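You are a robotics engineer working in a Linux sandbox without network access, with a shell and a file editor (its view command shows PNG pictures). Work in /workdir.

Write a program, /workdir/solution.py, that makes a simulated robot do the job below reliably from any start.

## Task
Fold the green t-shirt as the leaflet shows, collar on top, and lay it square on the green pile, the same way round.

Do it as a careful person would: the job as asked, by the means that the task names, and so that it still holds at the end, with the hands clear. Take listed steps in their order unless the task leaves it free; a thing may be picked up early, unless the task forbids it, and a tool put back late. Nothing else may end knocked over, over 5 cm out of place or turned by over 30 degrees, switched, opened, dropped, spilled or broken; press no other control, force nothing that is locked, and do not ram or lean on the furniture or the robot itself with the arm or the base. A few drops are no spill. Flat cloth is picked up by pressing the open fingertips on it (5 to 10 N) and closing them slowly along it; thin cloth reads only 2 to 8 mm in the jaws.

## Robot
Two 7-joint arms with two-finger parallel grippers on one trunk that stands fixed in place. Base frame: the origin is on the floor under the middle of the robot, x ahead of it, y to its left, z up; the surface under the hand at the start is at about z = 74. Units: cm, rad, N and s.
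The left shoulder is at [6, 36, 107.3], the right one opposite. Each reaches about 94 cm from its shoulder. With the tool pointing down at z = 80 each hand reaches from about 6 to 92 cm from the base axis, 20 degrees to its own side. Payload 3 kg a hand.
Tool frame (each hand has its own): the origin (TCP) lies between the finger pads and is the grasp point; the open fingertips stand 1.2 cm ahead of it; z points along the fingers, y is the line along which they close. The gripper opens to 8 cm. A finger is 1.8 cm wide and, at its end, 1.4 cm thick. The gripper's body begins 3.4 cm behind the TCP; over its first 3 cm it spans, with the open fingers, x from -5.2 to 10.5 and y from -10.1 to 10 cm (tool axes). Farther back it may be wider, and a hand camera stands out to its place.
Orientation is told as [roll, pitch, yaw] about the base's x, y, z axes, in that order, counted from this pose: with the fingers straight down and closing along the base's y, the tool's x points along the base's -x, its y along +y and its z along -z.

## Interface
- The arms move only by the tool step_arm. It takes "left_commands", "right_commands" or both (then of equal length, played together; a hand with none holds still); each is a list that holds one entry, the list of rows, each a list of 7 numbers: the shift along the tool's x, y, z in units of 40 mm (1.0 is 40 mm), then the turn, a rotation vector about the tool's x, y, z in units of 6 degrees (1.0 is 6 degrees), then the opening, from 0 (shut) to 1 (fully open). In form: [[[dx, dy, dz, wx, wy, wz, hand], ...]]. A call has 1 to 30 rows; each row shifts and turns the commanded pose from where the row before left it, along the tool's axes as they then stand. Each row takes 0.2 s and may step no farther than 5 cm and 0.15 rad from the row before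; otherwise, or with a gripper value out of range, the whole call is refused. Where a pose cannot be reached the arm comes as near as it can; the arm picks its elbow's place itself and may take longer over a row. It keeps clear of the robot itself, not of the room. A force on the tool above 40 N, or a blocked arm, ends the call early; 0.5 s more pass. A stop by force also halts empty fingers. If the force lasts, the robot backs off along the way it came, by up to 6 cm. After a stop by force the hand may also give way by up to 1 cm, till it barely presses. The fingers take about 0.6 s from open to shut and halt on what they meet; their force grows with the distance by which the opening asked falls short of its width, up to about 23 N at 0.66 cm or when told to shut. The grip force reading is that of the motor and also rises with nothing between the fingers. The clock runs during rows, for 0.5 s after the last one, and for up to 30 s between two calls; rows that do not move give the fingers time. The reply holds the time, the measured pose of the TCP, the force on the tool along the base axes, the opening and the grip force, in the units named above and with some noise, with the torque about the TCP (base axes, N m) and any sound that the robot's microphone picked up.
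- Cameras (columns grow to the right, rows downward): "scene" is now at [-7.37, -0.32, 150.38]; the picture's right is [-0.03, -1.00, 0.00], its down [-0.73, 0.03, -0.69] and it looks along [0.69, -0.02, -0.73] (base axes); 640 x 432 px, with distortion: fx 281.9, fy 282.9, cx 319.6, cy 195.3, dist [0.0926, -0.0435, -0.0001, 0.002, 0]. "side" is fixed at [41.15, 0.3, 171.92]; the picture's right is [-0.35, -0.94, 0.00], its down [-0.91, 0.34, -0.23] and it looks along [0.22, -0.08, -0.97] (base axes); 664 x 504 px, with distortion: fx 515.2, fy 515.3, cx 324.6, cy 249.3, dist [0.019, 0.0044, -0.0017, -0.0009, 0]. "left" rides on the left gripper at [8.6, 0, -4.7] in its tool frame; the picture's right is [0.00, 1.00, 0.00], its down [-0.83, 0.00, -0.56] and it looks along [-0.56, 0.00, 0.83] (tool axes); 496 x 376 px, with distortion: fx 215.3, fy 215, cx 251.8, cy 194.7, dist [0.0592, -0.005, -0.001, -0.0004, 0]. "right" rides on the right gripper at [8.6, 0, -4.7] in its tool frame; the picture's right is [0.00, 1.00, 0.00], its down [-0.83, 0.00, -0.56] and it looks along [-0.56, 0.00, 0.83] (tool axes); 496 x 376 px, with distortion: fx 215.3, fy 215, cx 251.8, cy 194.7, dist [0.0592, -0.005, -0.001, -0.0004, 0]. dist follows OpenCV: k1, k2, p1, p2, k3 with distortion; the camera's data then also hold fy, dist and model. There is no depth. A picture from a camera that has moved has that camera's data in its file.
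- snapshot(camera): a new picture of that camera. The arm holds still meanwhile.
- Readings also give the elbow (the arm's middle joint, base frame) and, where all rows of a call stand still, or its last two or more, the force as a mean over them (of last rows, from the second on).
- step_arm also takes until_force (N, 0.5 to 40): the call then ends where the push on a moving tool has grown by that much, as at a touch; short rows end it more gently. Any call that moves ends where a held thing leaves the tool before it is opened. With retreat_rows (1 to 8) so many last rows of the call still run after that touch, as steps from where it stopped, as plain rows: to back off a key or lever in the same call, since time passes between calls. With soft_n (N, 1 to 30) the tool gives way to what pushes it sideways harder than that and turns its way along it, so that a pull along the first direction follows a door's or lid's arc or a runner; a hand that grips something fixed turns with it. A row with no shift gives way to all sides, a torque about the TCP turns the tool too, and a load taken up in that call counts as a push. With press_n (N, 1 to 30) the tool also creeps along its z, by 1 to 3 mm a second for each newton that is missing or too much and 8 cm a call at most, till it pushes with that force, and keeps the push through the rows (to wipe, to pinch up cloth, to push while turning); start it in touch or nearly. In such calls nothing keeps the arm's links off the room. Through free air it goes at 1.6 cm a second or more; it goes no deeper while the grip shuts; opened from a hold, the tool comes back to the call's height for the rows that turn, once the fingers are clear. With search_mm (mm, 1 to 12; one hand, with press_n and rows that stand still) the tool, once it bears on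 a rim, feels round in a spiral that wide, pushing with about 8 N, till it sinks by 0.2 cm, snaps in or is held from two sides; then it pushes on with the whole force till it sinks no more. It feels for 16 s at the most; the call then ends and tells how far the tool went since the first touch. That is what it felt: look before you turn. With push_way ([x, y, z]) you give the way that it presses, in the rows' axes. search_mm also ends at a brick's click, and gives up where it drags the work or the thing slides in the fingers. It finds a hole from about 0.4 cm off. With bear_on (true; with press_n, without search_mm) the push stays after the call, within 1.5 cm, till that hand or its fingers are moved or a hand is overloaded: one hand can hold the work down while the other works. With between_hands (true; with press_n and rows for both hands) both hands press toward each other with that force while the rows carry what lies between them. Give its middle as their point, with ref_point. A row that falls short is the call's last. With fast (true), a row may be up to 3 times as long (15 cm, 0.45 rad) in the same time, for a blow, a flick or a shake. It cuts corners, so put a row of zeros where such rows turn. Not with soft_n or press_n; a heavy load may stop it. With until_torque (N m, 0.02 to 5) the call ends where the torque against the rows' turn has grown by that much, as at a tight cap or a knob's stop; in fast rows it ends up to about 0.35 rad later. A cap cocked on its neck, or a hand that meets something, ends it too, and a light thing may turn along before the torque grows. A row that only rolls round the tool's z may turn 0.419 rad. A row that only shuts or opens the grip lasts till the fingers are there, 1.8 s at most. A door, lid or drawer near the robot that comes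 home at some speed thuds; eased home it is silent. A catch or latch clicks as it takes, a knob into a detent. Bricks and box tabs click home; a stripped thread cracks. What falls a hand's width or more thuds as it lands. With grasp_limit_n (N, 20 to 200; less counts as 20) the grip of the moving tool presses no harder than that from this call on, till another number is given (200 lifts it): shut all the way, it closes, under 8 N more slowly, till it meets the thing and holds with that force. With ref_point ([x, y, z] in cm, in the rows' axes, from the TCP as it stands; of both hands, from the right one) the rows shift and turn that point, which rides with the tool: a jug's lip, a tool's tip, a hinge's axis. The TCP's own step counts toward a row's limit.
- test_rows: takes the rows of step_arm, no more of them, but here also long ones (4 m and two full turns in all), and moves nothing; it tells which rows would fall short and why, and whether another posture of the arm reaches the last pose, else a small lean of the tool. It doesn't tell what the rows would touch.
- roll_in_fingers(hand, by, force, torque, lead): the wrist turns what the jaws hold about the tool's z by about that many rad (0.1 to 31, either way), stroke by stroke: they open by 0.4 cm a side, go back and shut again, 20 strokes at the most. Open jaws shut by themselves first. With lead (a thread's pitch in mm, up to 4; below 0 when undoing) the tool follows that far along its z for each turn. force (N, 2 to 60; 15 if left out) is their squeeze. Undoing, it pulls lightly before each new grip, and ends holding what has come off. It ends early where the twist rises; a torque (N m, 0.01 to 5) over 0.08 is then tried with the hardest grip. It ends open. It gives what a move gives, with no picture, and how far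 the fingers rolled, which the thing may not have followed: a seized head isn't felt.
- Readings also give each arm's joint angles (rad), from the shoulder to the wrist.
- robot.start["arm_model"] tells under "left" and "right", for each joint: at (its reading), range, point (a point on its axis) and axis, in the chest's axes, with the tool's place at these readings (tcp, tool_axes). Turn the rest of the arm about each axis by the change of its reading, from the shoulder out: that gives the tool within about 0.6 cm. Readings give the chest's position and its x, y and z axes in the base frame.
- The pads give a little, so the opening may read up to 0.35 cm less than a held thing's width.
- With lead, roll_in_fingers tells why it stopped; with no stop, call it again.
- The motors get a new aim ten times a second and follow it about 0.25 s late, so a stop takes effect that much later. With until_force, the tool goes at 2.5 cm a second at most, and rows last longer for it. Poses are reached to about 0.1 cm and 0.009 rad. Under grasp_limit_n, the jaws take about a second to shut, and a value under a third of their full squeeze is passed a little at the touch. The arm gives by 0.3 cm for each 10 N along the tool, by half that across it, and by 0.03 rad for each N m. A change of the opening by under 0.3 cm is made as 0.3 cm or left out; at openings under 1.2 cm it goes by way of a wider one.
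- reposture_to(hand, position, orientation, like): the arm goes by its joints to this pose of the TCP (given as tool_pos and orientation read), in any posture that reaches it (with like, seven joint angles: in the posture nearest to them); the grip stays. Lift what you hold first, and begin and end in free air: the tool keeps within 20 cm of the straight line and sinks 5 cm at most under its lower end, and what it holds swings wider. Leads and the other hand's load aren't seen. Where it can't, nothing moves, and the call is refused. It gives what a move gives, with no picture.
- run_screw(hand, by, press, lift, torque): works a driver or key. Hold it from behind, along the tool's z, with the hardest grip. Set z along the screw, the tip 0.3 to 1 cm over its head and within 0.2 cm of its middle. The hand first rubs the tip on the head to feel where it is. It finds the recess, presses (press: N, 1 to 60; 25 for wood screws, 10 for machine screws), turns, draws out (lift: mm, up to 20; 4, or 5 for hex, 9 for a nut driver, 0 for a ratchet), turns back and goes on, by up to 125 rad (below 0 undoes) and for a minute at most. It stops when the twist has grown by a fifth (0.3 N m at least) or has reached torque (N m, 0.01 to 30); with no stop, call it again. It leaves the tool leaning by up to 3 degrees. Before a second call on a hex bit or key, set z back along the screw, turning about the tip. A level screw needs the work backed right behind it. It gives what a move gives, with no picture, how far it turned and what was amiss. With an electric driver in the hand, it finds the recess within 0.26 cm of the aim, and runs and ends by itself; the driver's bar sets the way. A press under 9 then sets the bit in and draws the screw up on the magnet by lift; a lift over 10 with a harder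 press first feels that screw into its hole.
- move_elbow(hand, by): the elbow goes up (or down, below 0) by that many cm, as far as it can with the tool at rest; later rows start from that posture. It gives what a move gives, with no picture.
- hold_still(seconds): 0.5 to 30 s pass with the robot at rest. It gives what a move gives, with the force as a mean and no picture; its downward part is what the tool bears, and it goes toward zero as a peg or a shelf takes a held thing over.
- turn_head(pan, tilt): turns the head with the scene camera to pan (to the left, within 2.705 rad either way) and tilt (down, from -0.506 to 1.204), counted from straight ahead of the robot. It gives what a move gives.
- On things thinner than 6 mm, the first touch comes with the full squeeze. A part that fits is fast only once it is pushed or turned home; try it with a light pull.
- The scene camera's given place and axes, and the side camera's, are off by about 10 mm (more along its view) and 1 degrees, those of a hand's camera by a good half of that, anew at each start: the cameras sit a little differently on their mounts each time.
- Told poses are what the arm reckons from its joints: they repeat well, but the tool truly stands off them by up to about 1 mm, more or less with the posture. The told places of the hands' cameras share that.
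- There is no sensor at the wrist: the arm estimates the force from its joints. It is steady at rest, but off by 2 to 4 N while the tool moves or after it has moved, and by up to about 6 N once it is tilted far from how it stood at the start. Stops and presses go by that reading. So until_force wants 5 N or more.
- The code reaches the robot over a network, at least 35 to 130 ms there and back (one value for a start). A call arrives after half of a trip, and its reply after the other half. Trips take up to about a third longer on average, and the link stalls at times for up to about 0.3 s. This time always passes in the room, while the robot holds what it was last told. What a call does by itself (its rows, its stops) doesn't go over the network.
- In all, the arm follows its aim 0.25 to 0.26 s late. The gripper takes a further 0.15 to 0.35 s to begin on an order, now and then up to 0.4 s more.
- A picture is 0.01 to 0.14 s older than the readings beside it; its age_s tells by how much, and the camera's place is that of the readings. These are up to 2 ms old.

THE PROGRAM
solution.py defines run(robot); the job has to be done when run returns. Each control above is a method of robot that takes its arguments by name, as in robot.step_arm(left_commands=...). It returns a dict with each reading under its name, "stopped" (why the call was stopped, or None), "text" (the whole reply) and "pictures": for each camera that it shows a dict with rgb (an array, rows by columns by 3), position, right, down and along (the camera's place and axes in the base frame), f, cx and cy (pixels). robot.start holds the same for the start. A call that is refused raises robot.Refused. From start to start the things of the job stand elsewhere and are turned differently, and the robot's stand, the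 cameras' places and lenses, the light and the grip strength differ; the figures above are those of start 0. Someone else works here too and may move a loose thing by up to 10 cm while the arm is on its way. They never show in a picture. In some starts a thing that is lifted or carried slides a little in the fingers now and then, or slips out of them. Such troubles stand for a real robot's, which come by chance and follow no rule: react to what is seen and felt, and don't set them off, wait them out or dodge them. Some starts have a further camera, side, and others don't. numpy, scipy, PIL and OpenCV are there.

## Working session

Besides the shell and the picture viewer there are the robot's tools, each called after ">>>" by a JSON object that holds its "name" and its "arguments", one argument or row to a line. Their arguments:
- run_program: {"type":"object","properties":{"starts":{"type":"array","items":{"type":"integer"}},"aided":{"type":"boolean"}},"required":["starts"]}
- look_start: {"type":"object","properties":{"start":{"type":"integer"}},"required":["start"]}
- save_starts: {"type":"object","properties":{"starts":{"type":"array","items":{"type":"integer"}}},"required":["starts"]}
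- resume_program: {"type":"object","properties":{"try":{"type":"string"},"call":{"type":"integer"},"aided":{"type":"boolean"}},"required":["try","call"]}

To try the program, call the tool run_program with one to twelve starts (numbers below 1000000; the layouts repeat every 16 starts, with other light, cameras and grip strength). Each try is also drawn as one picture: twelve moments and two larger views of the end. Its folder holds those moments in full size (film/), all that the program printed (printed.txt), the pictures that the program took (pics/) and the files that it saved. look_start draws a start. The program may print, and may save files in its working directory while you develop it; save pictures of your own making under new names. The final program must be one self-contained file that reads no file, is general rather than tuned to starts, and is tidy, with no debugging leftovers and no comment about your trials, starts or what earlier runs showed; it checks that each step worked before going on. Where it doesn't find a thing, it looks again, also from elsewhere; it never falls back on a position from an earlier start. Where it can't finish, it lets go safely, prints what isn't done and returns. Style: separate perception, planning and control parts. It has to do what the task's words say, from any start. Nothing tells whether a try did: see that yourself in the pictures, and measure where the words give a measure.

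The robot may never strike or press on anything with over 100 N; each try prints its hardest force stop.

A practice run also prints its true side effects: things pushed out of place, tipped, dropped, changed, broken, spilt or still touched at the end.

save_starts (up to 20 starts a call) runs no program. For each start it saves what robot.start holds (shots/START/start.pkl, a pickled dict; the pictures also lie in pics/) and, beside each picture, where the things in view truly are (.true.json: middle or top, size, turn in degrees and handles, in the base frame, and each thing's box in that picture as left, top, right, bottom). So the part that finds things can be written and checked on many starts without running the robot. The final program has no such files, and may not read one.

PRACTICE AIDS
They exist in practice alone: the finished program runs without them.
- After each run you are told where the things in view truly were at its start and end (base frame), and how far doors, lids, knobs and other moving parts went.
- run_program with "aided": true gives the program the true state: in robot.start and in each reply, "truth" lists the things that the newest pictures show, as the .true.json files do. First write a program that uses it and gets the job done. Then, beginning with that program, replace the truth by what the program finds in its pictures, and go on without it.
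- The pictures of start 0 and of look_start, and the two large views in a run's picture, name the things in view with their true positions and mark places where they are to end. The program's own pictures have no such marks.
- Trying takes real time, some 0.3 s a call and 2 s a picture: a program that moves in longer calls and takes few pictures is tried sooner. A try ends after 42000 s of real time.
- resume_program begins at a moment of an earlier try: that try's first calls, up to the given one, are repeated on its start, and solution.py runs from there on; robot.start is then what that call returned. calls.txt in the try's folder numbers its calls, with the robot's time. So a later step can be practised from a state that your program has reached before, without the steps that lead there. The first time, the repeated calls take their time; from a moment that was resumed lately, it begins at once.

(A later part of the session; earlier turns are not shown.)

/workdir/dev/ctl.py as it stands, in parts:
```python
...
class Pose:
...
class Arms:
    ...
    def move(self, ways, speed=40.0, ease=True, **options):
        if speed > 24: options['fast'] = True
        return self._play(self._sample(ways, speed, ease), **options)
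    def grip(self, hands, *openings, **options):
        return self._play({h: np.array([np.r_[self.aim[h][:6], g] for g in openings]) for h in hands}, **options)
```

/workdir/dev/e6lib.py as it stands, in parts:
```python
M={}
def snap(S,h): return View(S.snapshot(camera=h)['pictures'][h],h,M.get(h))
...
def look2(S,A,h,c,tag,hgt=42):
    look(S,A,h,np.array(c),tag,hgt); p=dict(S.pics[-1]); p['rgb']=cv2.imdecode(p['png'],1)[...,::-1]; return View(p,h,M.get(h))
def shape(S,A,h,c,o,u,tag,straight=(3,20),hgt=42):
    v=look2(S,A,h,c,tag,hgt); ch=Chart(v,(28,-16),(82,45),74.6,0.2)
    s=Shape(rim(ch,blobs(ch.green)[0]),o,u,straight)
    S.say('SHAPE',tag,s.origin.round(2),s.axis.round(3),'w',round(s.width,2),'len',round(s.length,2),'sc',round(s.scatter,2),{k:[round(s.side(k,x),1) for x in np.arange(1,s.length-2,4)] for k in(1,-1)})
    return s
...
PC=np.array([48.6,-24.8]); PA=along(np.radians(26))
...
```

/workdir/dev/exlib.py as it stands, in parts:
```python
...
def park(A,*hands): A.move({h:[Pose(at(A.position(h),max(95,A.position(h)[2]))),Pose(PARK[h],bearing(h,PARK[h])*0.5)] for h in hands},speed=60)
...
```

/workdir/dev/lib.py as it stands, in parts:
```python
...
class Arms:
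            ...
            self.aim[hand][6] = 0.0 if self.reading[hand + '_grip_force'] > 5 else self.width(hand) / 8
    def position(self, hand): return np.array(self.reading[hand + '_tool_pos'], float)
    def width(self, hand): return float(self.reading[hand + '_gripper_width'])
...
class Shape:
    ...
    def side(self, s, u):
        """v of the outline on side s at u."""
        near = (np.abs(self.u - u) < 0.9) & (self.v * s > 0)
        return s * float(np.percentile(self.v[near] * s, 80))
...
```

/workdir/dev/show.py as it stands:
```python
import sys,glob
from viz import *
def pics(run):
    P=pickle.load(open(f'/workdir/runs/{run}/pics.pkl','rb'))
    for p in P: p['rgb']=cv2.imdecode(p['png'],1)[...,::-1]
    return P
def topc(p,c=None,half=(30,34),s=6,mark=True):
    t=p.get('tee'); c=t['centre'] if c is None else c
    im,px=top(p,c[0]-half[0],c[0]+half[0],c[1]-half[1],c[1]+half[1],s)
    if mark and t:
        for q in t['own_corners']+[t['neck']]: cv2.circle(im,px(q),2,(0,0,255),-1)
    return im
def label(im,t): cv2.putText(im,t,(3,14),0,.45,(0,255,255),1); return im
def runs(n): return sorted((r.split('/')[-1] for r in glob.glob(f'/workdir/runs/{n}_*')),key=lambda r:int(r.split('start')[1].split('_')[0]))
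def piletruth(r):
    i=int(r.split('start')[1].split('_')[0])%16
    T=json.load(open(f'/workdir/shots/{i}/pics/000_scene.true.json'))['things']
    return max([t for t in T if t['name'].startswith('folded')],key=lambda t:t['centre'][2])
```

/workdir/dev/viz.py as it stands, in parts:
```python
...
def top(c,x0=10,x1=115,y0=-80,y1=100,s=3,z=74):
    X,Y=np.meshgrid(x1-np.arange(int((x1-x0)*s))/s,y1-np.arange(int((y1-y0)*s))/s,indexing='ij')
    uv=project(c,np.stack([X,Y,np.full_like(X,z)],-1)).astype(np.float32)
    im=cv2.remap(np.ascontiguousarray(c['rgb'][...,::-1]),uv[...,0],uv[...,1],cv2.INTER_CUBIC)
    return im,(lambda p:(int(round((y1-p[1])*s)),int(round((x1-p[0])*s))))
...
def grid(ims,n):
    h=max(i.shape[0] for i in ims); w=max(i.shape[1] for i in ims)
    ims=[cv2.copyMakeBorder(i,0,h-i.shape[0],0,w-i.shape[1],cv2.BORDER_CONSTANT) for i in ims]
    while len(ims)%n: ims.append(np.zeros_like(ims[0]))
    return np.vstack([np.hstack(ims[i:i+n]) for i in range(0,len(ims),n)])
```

View /tmp/a.png

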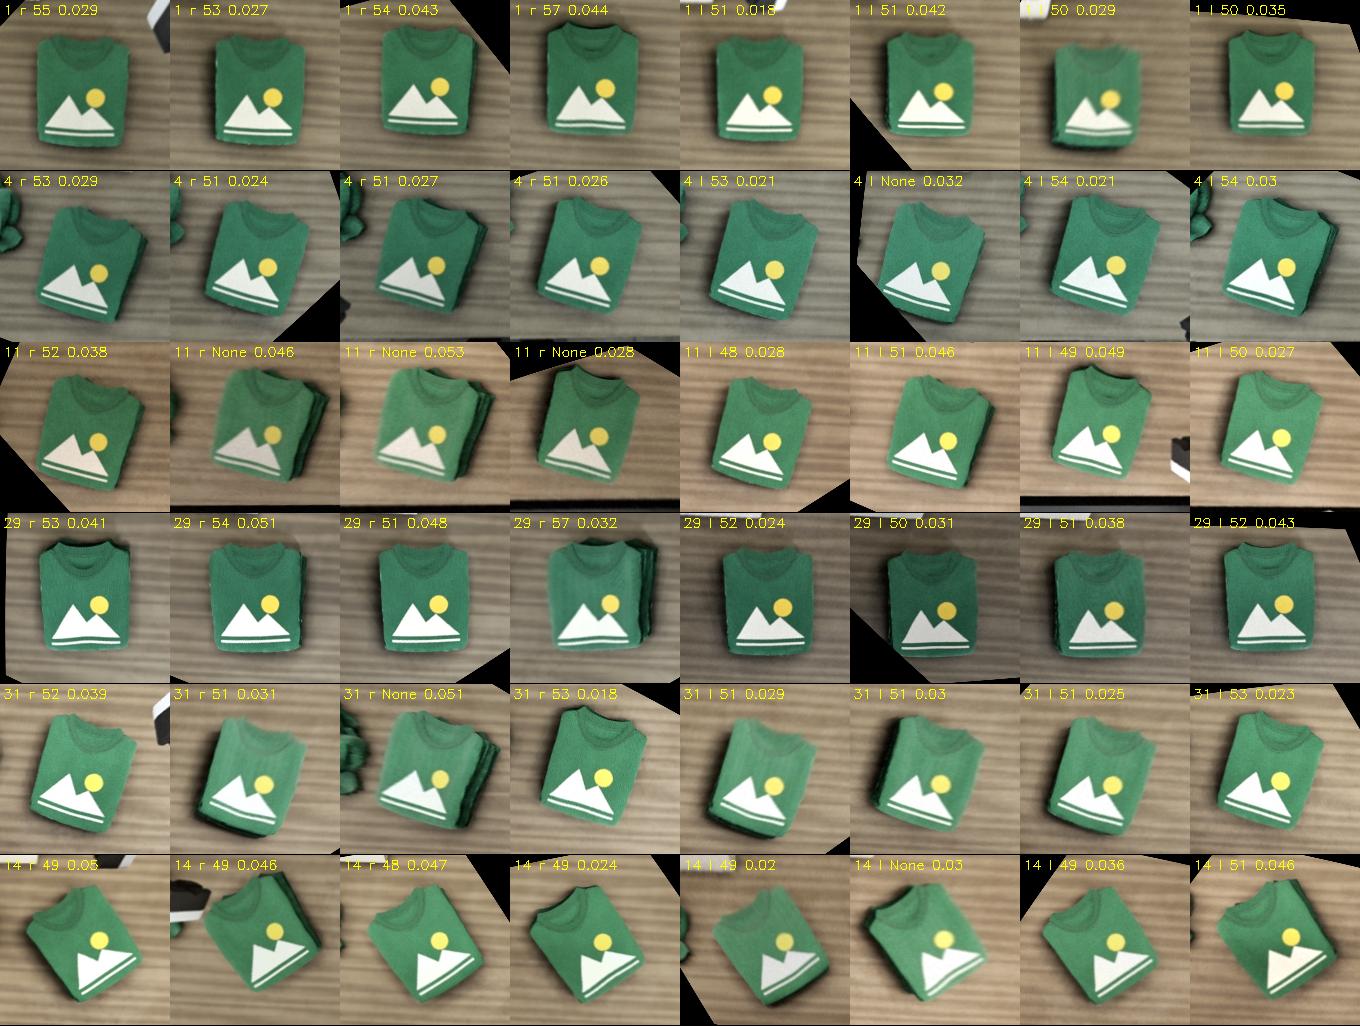

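```bash
mkdir -p /workdir/src; cd /workdir/src; cat > a_head.py <<'E'
"""Spreads a crumpled t-shirt, folds it as the leaflet shows and lays it on its pile.

Lengths are in cm and angles in rad, in the robot's base frame.
"""
import itertools

import cv2
import numpy as np
from scipy.optimize import least_squares
from scipy.spatial.transform import Rotation

HANDS = ('left', 'right')
SIGN = {'left': 1, 'right': -1}
TABLE = 74.0


class Trouble(Exception):
    """A step did not turn out as it should."""


# ---------------------------------------------------------------- geometry

def unit(v):
    v = np.asarray(v, float)
    return v / max(np.linalg.norm(v), 1e-9)


def heading(v):
    return float(np.arctan2(v[1], v[0]))


def along(angle):
    return np.array([np.cos(angle), np.sin(angle)])


def across(v):
    return np.array([-v[1], v[0]])


def wrap(angle):
    return (angle + np.pi) % (2 * np.pi) - np.pi


def at(xy, z):
    return np.array([xy[0], xy[1], z], float)


def distance(a, b):
    return np.linalg.norm(np.asarray(a, float) - b, axis=-1)


def other(hand):
    return 'right' if hand == 'left' else 'left'


def spin(vector):
    return cv2.Rodrigues(np.array(vector, float))[0]


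class Frame:
    """Axes in the table's plane: u runs along `axis`, v to the left of it."""

    def __init__(self, origin, axis):
        self.origin, self.axis = np.array(origin, float), unit(axis)

    def local(self, points):
        return (np.asarray(points) - self.origin) @ np.array([self.axis, across(self.axis)]).T

    def world(self, u, v):
        return self.origin + u * self.axis + v * across(self.axis)


class Pile(Frame):
    """The top shirt of the pile; its axis points to the collar."""

    def __init__(self, origin, axis, length, width):
        super().__init__(origin, axis)
        self.length, self.width = length, width

    def corners(self):
        return np.array([self.world(u * self.length / 2, v * self.width / 2) for u in (-1, 1) for v in (-1, 1)])

    def moved_to(self, origin):
        return Pile(origin, self.axis, self.length, self.width)


E
cat > b_per.py <<'E'
# ---------------------------------------------------------------- perception

class View:
    """A picture and its camera, corrected by the error of the camera's mount."""

    def __init__(self, picture, camera, mount=None):
        self.picture, self.camera = picture, camera
        self.told_axes = np.array([picture['right'], picture['down'], picture['along']], float).T
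        self.remount(np.zeros(6) if mount is None else mount)

    def remount(self, mount):
        self.place = np.array(self.picture['position'], float) + self.told_axes @ mount[:3]
        self.axes = self.told_axes @ spin(mount[3:])

    def project(self, points):
        lens = self.picture
        q = (np.asarray(points, float) - self.place) @ self.axes
        depth = np.maximum(q[..., 2], 1e-3)
        x, y = q[..., 0] / depth, q[..., 1] / depth
        k1, k2, p1, p2, k3 = lens['dist']
        outside = x * x + y * y > 2.6
        r2 = np.minimum(x * x + y * y, 2.6)
        gain = 1 + r2 * (k1 + r2 * (k2 + r2 * k3))
        u = lens['f'] * (x * gain + 2 * p1 * x * y + p2 * (r2 + 2 * x * x)) + lens['cx']
        v = lens['fy'] * (y * gain + 2 * p2 * x * y + p1 * (r2 + 2 * y * y)) + lens['cy']
        return np.clip(np.stack([np.where(outside, -1e3, u), v], -1), -1e4, 1e4)

    def sample(self, points):
        rgb = np.ascontiguousarray(self.picture['rgb'])
        u, v = np.moveaxis(self.project(points).astype(np.float32), -1, 0)
        seen = (u > 1) & (u < rgb.shape[1] - 2) & (v > 1) & (v < rgb.shape[0] - 2)
        return cv2.remap(rgb, u, v, cv2.INTER_LINEAR).astype(np.float32), seen


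class Chart:
    """A view resampled on the level plane at `depth`, or on the upright plane x = `depth`."""

    def __init__(self, view, low, high, depth, cell=0.2, upright=False, least_green=0.06):
        self.cell = cell
        a, b = np.meshgrid(np.arange(low[0], high[0], cell), np.arange(low[1], high[1], cell), indexing='ij')
        self.xy = np.stack([a, b], -1)
        self.rgb, self.seen = view.sample(np.insert(self.xy, 0 if upright else 2, depth, axis=-1))
        red, green, blue = np.moveaxis(cv2.GaussianBlur(self.rgb, (0, 0), 0.6), -1, 0)
        greenness = (green - red) / (green + red + 8)
        sure = (greenness > 0.15) & (green > blue) & self.seen
        rest = self.seen & ~sure
        level = (np.median(greenness[sure]) + np.median(greenness[rest])) / 2 if sure.any() and rest.any() else 0.15
        self.green = (greenness > np.clip(level, least_green, 0.17)) & (green > 0.98 * blue) & self.seen
        pale = np.minimum(red, green)
        self.yellow = (pale - blue > 0.42 * pale) & (red > 0.85 * green) & (green > 0.68 * red) & self.seen

    def cells(self, length):
        return int(round(length / self.cell))

    def area(self, mask):
        return float(mask.sum()) * self.cell ** 2

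    def middle(self, mask):
        return self.xy[mask].mean(0)

    def blobs(self, mask, least):
        """The connected parts of a mask that cover `least` cm2 or more, largest first."""
        _, labels, stats, _ = cv2.connectedComponentsWithStats(mask.astype(np.uint8), connectivity=4)
        areas = stats[1:, cv2.CC_STAT_AREA] * self.cell ** 2
        return [labels == k + 1 for k in np.argsort(-areas) if areas[k] >= least]

    def rim(self, mask):
        outline = max(contours(mask), key=len)[:, 0]
        return self.xy[outline[:, 1], outline[:, 0]]

    def covers(self, points):
        """Which cells lie within the convex hull of these points."""
        cells = np.round((np.asarray(points) - self.xy[0, 0]) / self.cell).astype(np.int32)
        mask = np.zeros(self.seen.shape, np.uint8)
        return cv2.fillConvexPoly(mask, cv2.convexHull(np.ascontiguousarray(cells[:, ::-1])), 1) > 0


def contours(mask):
    return cv2.findContours(mask.astype(np.uint8), cv2.RETR_EXTERNAL, cv2.CHAIN_APPROX_NONE)[0]


def filled(mask):
    return cv2.drawContours(np.zeros(mask.shape, np.uint8), contours(mask), -1, 1, -1) > 0


def grown(mask, cells):
    disc = cv2.getStructuringElement(cv2.MORPH_ELLIPSE, (2 * abs(cells) + 1,) * 2)
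    return (cv2.dilate if cells > 0 else cv2.erode)(mask.astype(np.uint8), disc) > 0


def fit_line(x, y):
    """The line (slope, offset) that most of the points follow, and their scatter about it."""
    if len(x) < 8 or np.ptp(x) < 2:
        raise Trouble('an edge of the shirt is not to be seen')
    weight = np.ones(len(x))
    for _ in range(5):
        line = np.polyfit(x, y, 1, w=weight)
        miss = y - np.polyval(line, x)
        weight = 1 / np.sqrt(1 + (miss / 0.3) ** 2)
    return line, float(np.percentile(np.abs(miss), 90))


def print_marks(view, near, z):
    """Three marks of a shirt's print near a place: the sun, and the white part's left and right end."""
    chart = Chart(view, near - 22, near + 22, z)
    blue = chart.rgb[..., 2]
    body = filled(grown(grown(chart.green, 5), -5))
    for sun in chart.blobs(chart.yellow & grown(body, -4), 6):
        middle = chart.middle(sun)
        close = (distance(chart.xy, middle) < 14.5) & body
        base, bright = np.median(blue[chart.green & close]), np.percentile(blue[close], 93)
        weight = np.clip((blue - base) / max(bright - base, 1) * 2.5 - 0.75, 0, 1) * close
        parts = chart.blobs(weight > 0.5, 3)
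        if chart.area(sun) > 20 or bright < 1.4 * base or not parts:
            continue
        white = np.any(parts, axis=0)
        if not 35 < chart.area(white) < 110 or not chart.seen[grown(white | sun, 3)].all():
            continue
        white = grown(white, 2)
        centre = np.average(chart.xy[white], 0, weight[white])
        spread, axes = np.linalg.eigh(np.cov(chart.xy[white].T, aweights=weight[white]))
        arm = axes[:, 1] * np.sqrt(spread[1]) * np.sign(across(middle - centre) @ axes[:, 1])
        return np.array([middle, centre + arm, centre - arm])
    return None


def print_frame(marks):
    """The print's own axes: u points to the collar."""
    return Frame(marks.mean(0), across(marks[2] - marks[1]))


def calibrate(views, near, top):
    """Each camera's mount error, such that all views agree on where the pile's print is."""
    cameras = sorted({view.camera for view in views})
    scale = np.concatenate([np.repeat([1.0, 0.017] if c == 'scene' else [0.55, 0.01], 3) for c in cameras])
    found = [(view, print_marks(view, near, top)) for view in views]
    found = [(view, marks) for view, marks in found if marks is not None]
    if any(sum(view.camera == hand for view, _ in found) < 2 for hand in HANDS):
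        raise Trouble('the print on the pile was not seen often enough')
    pixels = [view.project(np.insert(marks, 2, top, axis=1)) for view, marks in found]

    def mounts(x):
        return dict(zip(cameras, (x[6:] * scale).reshape(-1, 6)))

    def misfit(x):
        marks, errors, mount = np.insert(x[:6].reshape(3, 2), 2, top, axis=1), [x[6:]], mounts(x)
        for (view, _), seen in zip(found, pixels):
            view.remount(mount[view.camera])
            error = view.project(marks) - seen
            errors += [error.mean(0) / 0.5, (error - error.mean(0)).ravel() / 0.35]
        return np.concatenate(errors)

    first = np.r_[np.median([marks for _, marks in found], 0).ravel(), np.zeros(len(scale))]
    return mounts(least_squares(misfit, first, loss='soft_l1', f_scale=2.0, max_nfev=12).x)


def green_things(chart, leaflet):
    """The green blobs in front of the leaflet, with their prints filled in."""
    green = chart.green & (leaflet.local(chart.xy)[..., 0] < 8)
    return [filled(blob) for blob in chart.blobs(green, 60)]


def find_pile_roughly(view, z):
    """Where the pile's print is, from a view of the whole table."""
    chart = Chart(view, (15, -75), (100, 75), z, 0.4, least_green=0.14)
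    for sun in chart.blobs(chart.yellow & filled(grown(grown(chart.green, 3), -3)), 4):
        marks = print_marks(view, chart.middle(sun), z)
        if marks is not None:
            return print_frame(marks)
    raise Trouble('the pile is not to be seen')


def measure_pile(view, near, top):
    """The pile's top shirt, from a view from straight above."""
    marks = print_marks(view, near, top)
    if marks is None:
        raise Trouble('the pile is not where it was')
    frame = print_frame(marks)
    chart = Chart(view, frame.origin - 22, frame.origin + 22, top)
    u, v = np.moveaxis(frame.local(chart.xy), -1, 0)
    body = chart.blobs(filled(grown(grown(chart.green & (np.abs(v) < 14) & (np.abs(u - 4) < 16), 3), -3)), 60)[0]
    u, v = frame.local(chart.rim(body)).T
    ends = np.median(u[(u < 0) & (np.abs(v) < 6)]), np.percentile(u, 98.5)
    flank = (u > ends[0] + 3) & (u < ends[1] - 4)
    sides = np.median(v[flank & (v < 0)]), np.median(v[flank & (v > 0)])
    return Pile(frame.world(np.mean(ends), np.mean(sides)), frame.axis, np.ptp(ends), np.ptp(sides))


def find_leaflet(view, z):
    """The foot of the leaflet as a frame (u points behind it), and half its width."""
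    chart = Chart(view, (45, -75), (125, 75), z, 0.5)
    blue = chart.rgb[..., 2]
    white = (blue > 1.5 * np.median(blue[chart.seen])) | (blue > 215)
    for sheet in chart.blobs(grown(grown(white & chart.seen, 2), -2), 400):
        if chart.area(filled(sheet) & chart.green) < 40 and chart.area(chart.covers(chart.xy[sheet]) & chart.green) < 100:
            continue
        outline = cv2.approxPolyDP(cv2.convexHull(chart.rim(sheet).astype(np.float32)), 1.5, True)[:, 0]
        sides = [(a, b) for a, b in zip(outline, np.roll(outline, 1, 0))
                 if abs(b[1] - a[1]) > max(25, abs(b[0] - a[0]))]
        if sides:
            a, b = sorted(min(sides, key=lambda side: side[0][0] + side[1][0]), key=lambda p: p[1])
            return Frame((a + b) / 2, across(a - b)), float(distance(a, b)) / 2
    raise Trouble('the leaflet is not to be seen')


def find_table_edges(view, pile, z):
    """x of the table's near edge and y of its right edge, where it turns dark."""
    chart = Chart(view, (8, -85), (pile[0] + 22, 25), z, 0.5)
    x, y = chart.xy[:, 0, 0], chart.xy[0, :, 1]
    light = np.ma.masked_array(chart.rgb[..., 0], ~chart.seen | grown(filled(chart.green), 4))
    wood = np.ma.median(light[x > pile[0] - 8])
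    rows = np.ma.median(light[:, y > -20], axis=1).filled(wood)
    near = max(x[(rows < 0.6 * wood) & (x < pile[0])], default=x[0])
    columns = np.ma.median(light[x > near + 8], axis=0).filled(0)
    return float(near), float(max(y[(columns < 0.55 * wood) & (y < pile[1] - 8)], default=y[0]))


E
cd ../dev; cat > t.py <<'E'
import time,pickle
exec(open('../src/a_head.py').read()+open('../src/b_per.py').read())
from show import pics,runs,label,grid,piletruth,top
ims=[];seen=set()
for r in runs('011')+runs('004'):
    P=pics(r); t=piletruth(r); c=np.array(t['centre'][:2]); i=int(r.split('start')[1])
    sv=[p for p in P if p['tag']=='survey'][0]; v=View(sv,'scene')
    try:
        f=find_pile_roughly(v,78.2)
        views=[v]+[View(p,p['cam']) for p in P if p['tag'].startswith('cal')]
        n=sum(print_marks(w,f.origin,78.2) is not None for w in views)
        t0=time.time()
        try: M=calibrate(views,f.origin,78.2)
        except Trouble: M={'scene':np.zeros(6)}
        dt=time.time()-t0
        v.remount(M['scene']); lf,hw=find_leaflet(v,74); e=find_table_edges(v,f.origin,74)
        s=''
        H=[p for p in P if p['tag']=='home']
        if H:
            pl=measure_pile(View(H[0],'right',M['right']),f.origin,78.2); T=Frame(c,along(np.radians(t['yaw']+90)))
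            mk=print_marks(View(H[0],'right',M['right']),f.origin,78.2)
            s=f"pile err {T.local(pl.origin).round(2)} {np.degrees(heading(pl.axis))-t['yaw']-90:.1f} size {pl.length:.1f} {pl.width:.1f} print {T.local(mk.mean(0)).round(2)}"
        print(r[4:],n,f'{dt:.1f}s','edge',e,'leaf',lf.world(0,hw).round(),lf.world(0,-hw).round(),s)
        if i%16 not in seen:
            seen.add(i%16)
            ch=Chart(v,(5,-85),(110,85),74,0.4); im=np.ascontiguousarray(ch.rgb[::-1,::-1,::-1].astype(np.uint8)); px=lambda p:(int((85-p[1])/.4),int((110-p[0])/.4))
            cv2.line(im,px(lf.world(0,hw)),px(lf.world(0,-hw)),(0,0,255),1); cv2.line(im,px((e[0],60)),px((e[0],e[1])),(0,0,255),1); cv2.line(im,px((90,e[1])),px((e[0],e[1])),(0,0,255),1)
            ims.append((i%16,label(im,r)))
    except Trouble as x: print(r,x)
cv2.imwrite('/tmp/a.png',grid([m for _,m in sorted(ims,key=lambda a:a[0])],4))
E
python3 t.py
```

```text
start1 9 0.2s edge (37.0, -55.5) leaf [88. 30.] [ 88. -11.] pile err [-0.12  0.06] -5.8 size 21.5 17.6 print [-4.71 -0.6 ]
start2 8 0.2s edge (28.0, -55.0) leaf [72. 40.] [78.  0.] pile err [-0.3   0.14] -5.7 size 21.4 17.6 print [-4.87 -0.37]
start3 6 0.1s edge (38.5, -50.0) leaf [80. 30.] [ 86. -11.] pile err [-0.34 -0.11] -5.9 size 21.1 17.7 print [-4.88 -0.52]
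start4 8 0.2s edge (28.5, -50.0) leaf [74. 30.] [ 70. -11.] pile err [-0.22 -0.21] -5.0 size 21.3 17.8 print [-4.72 -0.62]
start7 8 0.2s edge (28.0, -45.5) leaf [71. 34.] [80. -8.] pile err [-0.37  0.12] -5.6 size 21.1 17.4 print [-4.82 -0.43]
start10 7 0.1s edge (33.5, -60.5) leaf [82. 28.] [ 83. -14.] pile err [-0.3   0.15] -6.0 size 21.3 17.3 print [-4.84 -0.37]
start11 9 0.2s edge (18.0, -46.0) leaf [63. 41.] [70. -1.] pile err [-0.07  0.11] -5.3 size 21.3 17.8 print [-4.66 -0.33]
start14 8 0.2s edge (33.0, -45.5) leaf [80. 51.] [80.  9.] pile err [-0.38 -0.05] -5.4 size 21.3 17.5 print [-4.86 -0.64]
start21 8 0.2s edge (18.0, -61.0) leaf [66. 36.] [74. -6.] pile err [-0.28 -0.02] -6.5 size 21.3 17.4 print [-4.85 -0.57]
start25 7 0.2s edge (27.5, -75.5) leaf [82. 20.] [ 71. -20.] pile err [-0.3  -0.02] -6.6 size 21.4 17.5 print [-4.84 -0.56]
start29 9 0.2s edge (18.0, -85.0) leaf [64. -2.] [ 62. -44.] pile err [-0.02 -0.06] -6.3 size 21.9 17.8 print [-4.67 -0.66]
start31 8 0.2s edge (27.5, -85.0) leaf [80. -6.] [ 81. -49.] pile err [-0.12  0.07] -5.5 size 21.2 17.5 print [-4.64 -0.56]
start0 4 0.0s edge (29.0, -77.0) leaf [86. 16.] [ 85. -26.] 
start5 1 0.0s edge (19.0, -59.5) leaf [68. 36.] [73. -4.] 
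start6 4 0.0s edge (22.5, -75.0) leaf [72. 21.] [ 74. -22.] 
start8 4 0.1s edge (19.5, -74.5) leaf [66. 28.] [ 68. -15.] 
start9 3 0.1s edge (29.5, -74.0) leaf [86. 20.] [ 72. -19.] 
start12 4 0.1s edge (25.5, -79.5) leaf [71. 20.] [ 80. -21.] 
start13 2 0.1s edge (18.0, -85.0) leaf [64. -2.] [ 62. -44.] 
start15 2 0.0s edge (28.0, -85.0) leaf [80. -6.] [ 79. -48.] 
start16 6 0.1s edge (29.5, -76.5) leaf [86. 17.] [ 86. -25.] 
start21 2 0.0s edge (18.5, -58.0) leaf [67. 38.] [73. -4.] 
start25 3 0.0s edge (27.0, -71.5) leaf [82. 22.] [ 70. -18.] 
start29 2 0.0s edge (17.5, -85.0) leaf [62. -2.] [ 61. -44.] 
```

View /tmp/a.png

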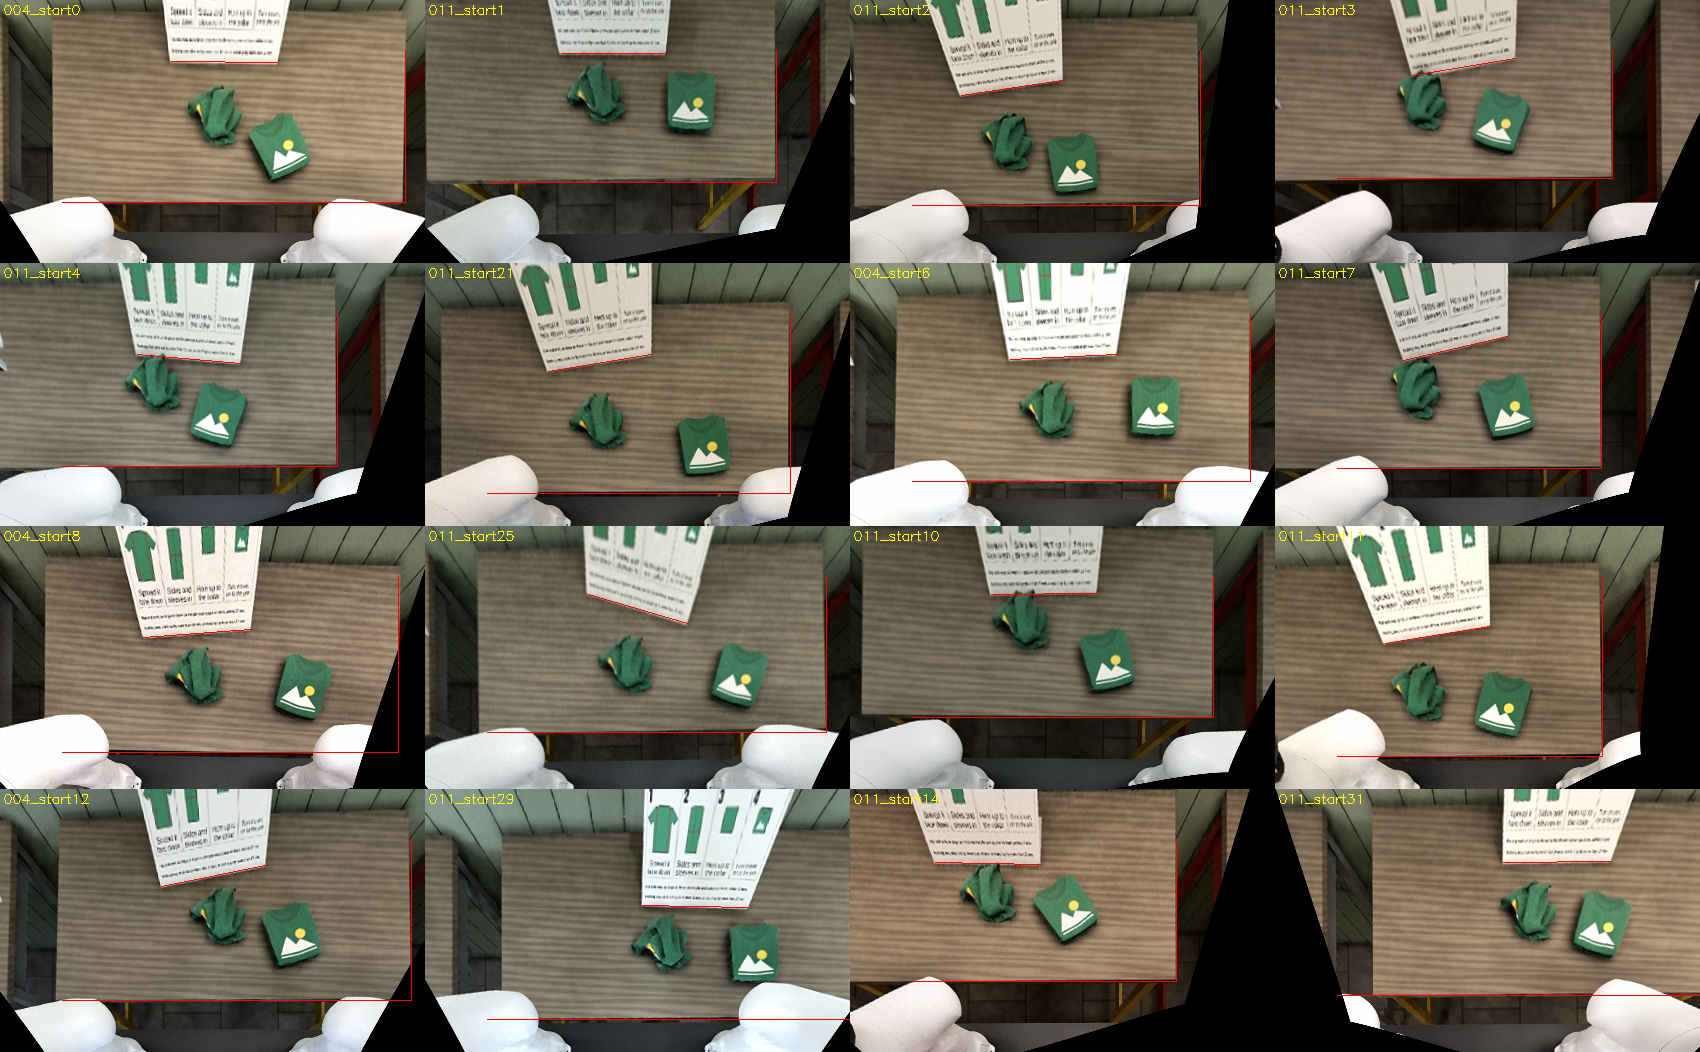

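```bash
cd /workdir/dev; cat > t.py <<'E'
import time,pickle
exec(open('../src/a_head.py').read()+open('../src/b_per.py').read())
from show import pics,runs,label,grid,piletruth,top
ims=[]
def bgr(ch): return np.ascontiguousarray(ch.rgb[::-1,::-1,::-1].astype(np.uint8))
for r in runs('004'):
    P=pics(r)
    for p in P:
        if p['tag']=='stretch':
            oc=np.array(p['tee']['own_corners']); hi=oc[oc[:,2]>112]; x=hi[:,0].mean(); y=(hi[:,1].max()+hi[:,1].min())/2
            ch=Chart(View(p,'scene'),(y-32,70),(y+32,124),x,0.3,upright=True,least_green=.14)
            im=ch.rgb.astype(np.uint8).copy(); 
            for c in contours(ch.blobs(ch.green,50)[0]): cv2.drawContours(im,[c],-1,(255,0,0),1)
            im=np.ascontiguousarray(im.transpose(1,0,2)[::-1,::-1,::-1])
            ims.append(label(im,r[9:]+' '+str([i for i in range(4) if oc[i,2]>112])+f' d{np.ptp(hi[:,1]):.0f}'))
cv2.imwrite('/tmp/a.png',grid(ims,7))
ims=[]
for r in runs('004'):
    for p in pics(r):
        if p['tag'] in('rope1','rope2'):
            oc=np.array(p['tee']['own_corners']); k=np.argmin(oc[:,1]); c=oc[k,:2]
            ch=Chart(View(p,p['cam']),c-[11,6],c+[11,18],74.6,0.12); im=bgr(ch)
            for i,q in enumerate(oc):
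                px=(int((c[1]+18-q[1])/.12),int((c[0]+11-q[0])/.12)); cv2.circle(im,px,2,(0,0,255),-1); cv2.putText(im,str(i),px,0,.4,(255,255,255))
            ims.append(label(im,r[9:]+p['tag']))
cv2.imwrite('/tmp/b.png',grid(ims,8))
E
python3 t.py
```

```text
(no output)
```

View /tmp/a.png

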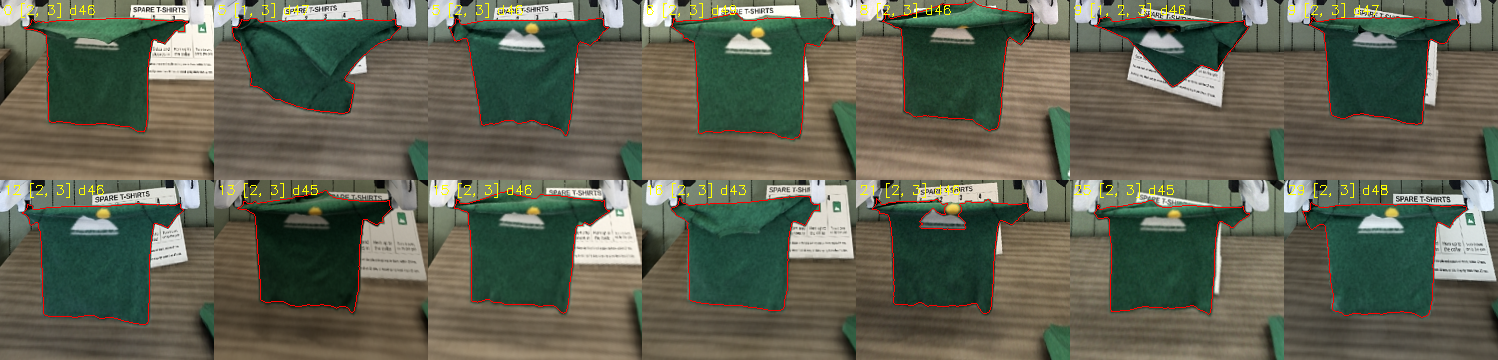

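View /tmp/b.png

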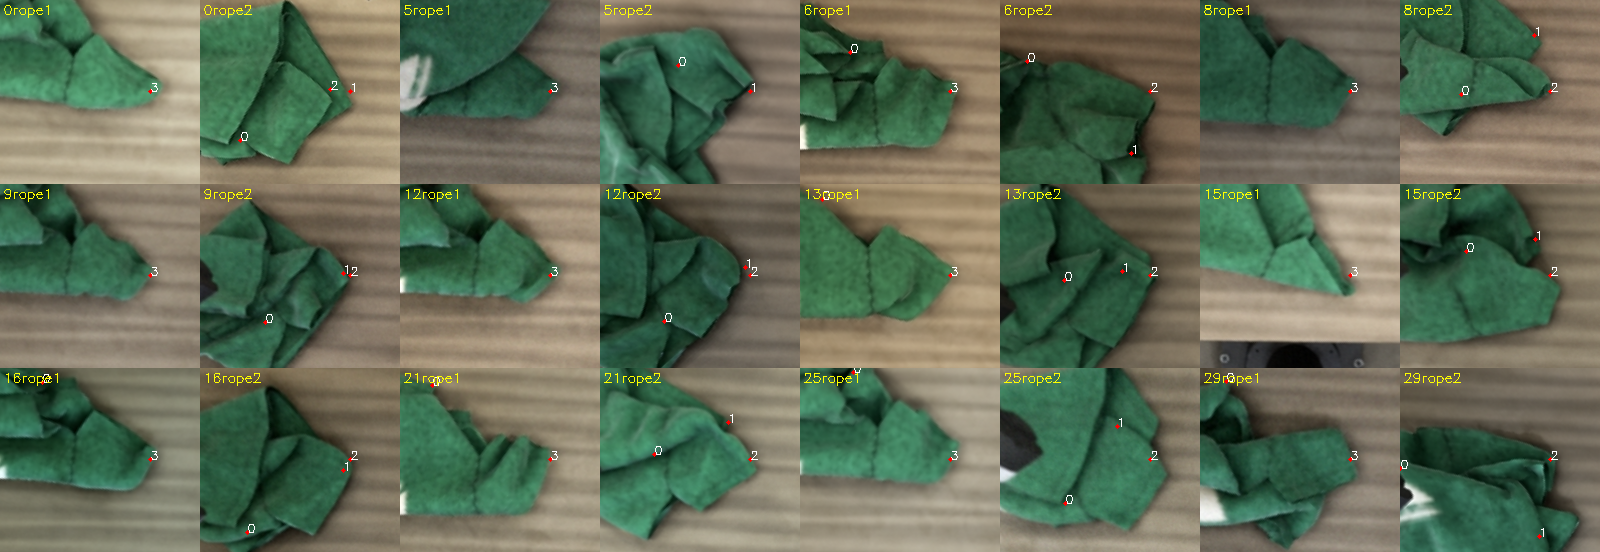

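```bash
cd /workdir/dev; cat e7.py | head -30; cat > e11.py <<'E'
def body(S,A):
    s=shape(S,A,'left',(45,9.6),(57,8.6),(-1,0),'hem',(3,17),34)
    park(A,'left')
    S.tag='turn'; yaw=heading(-s.axis)+np.pi/2; h='right'
    p=s.world(1.6,0)
    A.move({h:[Pose(at(p,88),yaw,5.6/8),Pose(at(p,78.8))]},speed=45)
    A.move({h:Pose(at(p,75.7))},speed=4.5,ease=False); A.grip([h],0)
    S.tag='lift'
    A.move({h:[Pose(A.aim[h][:3]+d) for d in ([-3,0,7],[-14,0,22],[-14,0,31])]},speed=23)
    def P(u,z,l): return Pose(at(PC+PA*u,78.2+z),np.radians(26)+np.pi/2,None,PA*l)
    A.move({h:P(13.5,28,0)},speed=23)
    S.tag='over'; snap(S,'scene'); snap(S,h)
    A.move({h:[P(13.5,22,0),P(9.5,18.5,0),P(-3.5,6,0.15),P(-9.2,2.9,0.2)]},speed=15)
    S.tag='laid'; snap(S,'scene')
    A.grip([h],3/8)
    A.move({h:[P(-11.5,6,0.2),P(-12,14,0.1)]},speed=20)
    look2(S,A,'right',PC,'placed',38)
    A.move({'right':Pose([30,-50,84],0.9,1,0.35*along(0.9))},speed=45); S.tag='side'; snap(S,'right')
E
cat ctl.py per.py per2.py devlog.py exlib.py e6lib.py e11.py > ../solution.py; python3 -m py_compile ../solution.py
```

```text
def body(S,A):
    S.tag='hem'
    A.move({h:[Pose(w) for w in arc(A.position(h)[:2],np.array([38.3,A.position(h)[1]]),17,78.0)] for h in HANDS},speed=23)
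    let_go(A,HANDS)
    s=shape(S,A,'left',(45,9.6),(57,8.6),(-1,0),'hem',(3,17),34)
    S.tag='turn'; yaw=heading(-s.axis)
    press(S,A,{h:(s.world(1.0,k*6.9),yaw+k*np.pi/2) for h,k in zip(HANDS,(-1,1))},4.4,75.6)
    place(S,A,{'left':6.9,'right':-6.9})
```

>>> {"name": "resume_program", "arguments": {
  "try": "008_start0",
  "call": 103,
  "aided": true
}}

```text
start 0: the program ran to its end; ended at 167 s after 18 calls; force stops 0; side effects: none; picture: runs/012_start0/film.png
truly, at the start (base frame, cm): green t-shirt middle [60.9, -0.6, 76.8], its own corners (two of the hem, then the upper outer ends) [[58.2, -6.6, 74.2], [67.3, -5.0, 74.2], [70.4, -2.3, 74.1], [52.1, -3.9, 74.1]], the middle of its top edge [64.2, 9.0, 74.2], 20% lying open; folded green t-shirt middle [48.6, -24.8, 77.1], turned -64.0 degrees; folded green t-shirt middle [49.8, -25.3, 75.0], turned -67.0 degrees
truly, at the end (base frame, cm): green t-shirt middle [49.1, -24.0, 80.3], its own corners (two of the hem, then the upper outer ends) [[52.5, -16.8, 79.2], [56.1, -26.4, 78.6], [50.7, -21.1, 81.2], [54.9, -24.5, 78.3]], the middle of its top edge [57.9, -20.7, 78.3], 26% lying open; folded green t-shirt middle [48.6, -24.8, 77.1], turned -64.0 degrees; folded green t-shirt middle [49.8, -25.3, 75.0], turned -67.0 degrees
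```

```bash
cd /workdir/dev; cut -c1-170 ../runs/012_start0/log.txt | grep -v '^        T' | head -30; cat > t.py <<'E'
from show import *
ims=[]
for r in ('012_start0','009_start0'):
  for p in pics(r):
    if p['tag'] in('over','laid','placed','side') and not (r[2]=='9' and (p['tag']=='laid' or p['cam']=='left')):
        im=p['rgb'][...,::-1]
        if p['cam']=='scene': im=cv2.resize(im[90:280,290:540],None,fx=2,fy=2)
        if p['tag']=='placed':
            im,px=top(p,29,69,-45,-5,9,80)
            a=np.radians(26); U=np.array([np.cos(a),np.sin(a)]); V=np.array([-U[1],U[0]])
            cv2.polylines(im,[np.array([px(np.array([48.6,-24.8])+U*u*11.45+V*v*9.45) for u,v in((1,1),(1,-1),(-1,-1),(-1,1))])],True,(0,0,255))
        ims.append(label(np.ascontiguousarray(im),r+p['tag']))
cv2.imwrite('/tmp/a.png',grid(ims,4))
for r in ('012_start0','009_start0'):
    t=pics(r)[-1]['tee']; print(((np.array(t['corners'])[:,:2]-[48.6,-24.8])@np.array([U,V]).T).round(1).tolist(),t['top_z'])
E
python3 t.py
```

```text
#1 3s clk138.9 [hem]  L[42.5, 11.4, 101.0] F[-0.6, 1.7, -1.0] w8.0
#2 snap left [hem] pic0
SHAPE hem [57.11  8.21] [-1.     0.005] w 19.51 len 22.09 sc 0.19 {1: [9.2, 9.6, 9.9, 9.9, 9.9], -1: [-9.6, -9.6, -9.8, -9.9, -10.0]}
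#3 9s clk141.0 [hem]  L[34.9, 55.1, 108.0] F[-0.6, 1.8, -0.4] w8.0
#4 25s clk144.0 [turn]  R[55.1, 8.3, 78.6] F[-0.6, -2.2, 2.2] w5.47
#5 59s clk145.3 [turn]  R[55.2, 8.3, 76.0] F[-0.7, -3.2, 10.1] w5.47
#6 179s clk148.1 [turn]  R[55.2, 8.4, 76.0] F[-1.4, -0.2, 10.3] w0.4
#7 266s clk150.4 [lift]  R[41.1, 8.3, 106.5] F[-0.3, 0.0, -1.1] w0.37
#8 328s clk152.8 [lift]  R[60.6, -18.8, 106.1] F[-3.1, -0.8, 0.1] w0.36
#9 snap scene [over] pic1
#10 snap right [over] pic2
#11 419s clk156.2 [over]  R[40.1, -28.8, 81.0] F[-0.1, -1.0, 0.3] w0.37
#12 snap scene [laid] pic3
#13 451s clk157.4 [laid]  R[40.1, -28.8, 81.0] F[-1.9, -0.4, 0.0] w2.96
#14 486s clk162.3 [laid]  R[37.7, -30.0, 92.1] F[0.9, -1.3, 0.4] w2.98
#15 493s clk164.6 [placed]  R[45.7, -25.4, 104.9] F[-0.6, -1.5, 1.2] w8.0
#16 snap right [placed] pic4
#17 502s clk166.6 [placed]  R[30.1, -50.1, 84.0] F[-1.7, 2.1, 1.4] w8.0
#18 snap right [side] pic5
[[11.8, 7.3], [-8.0, 7.6], [-7.7, -7.8], [12.0, -4.5]] 83.7
[[9.7, 10.6], [-9.5, 9.3], [-11.1, -7.7], [9.7, -8.9]] 81.7
```

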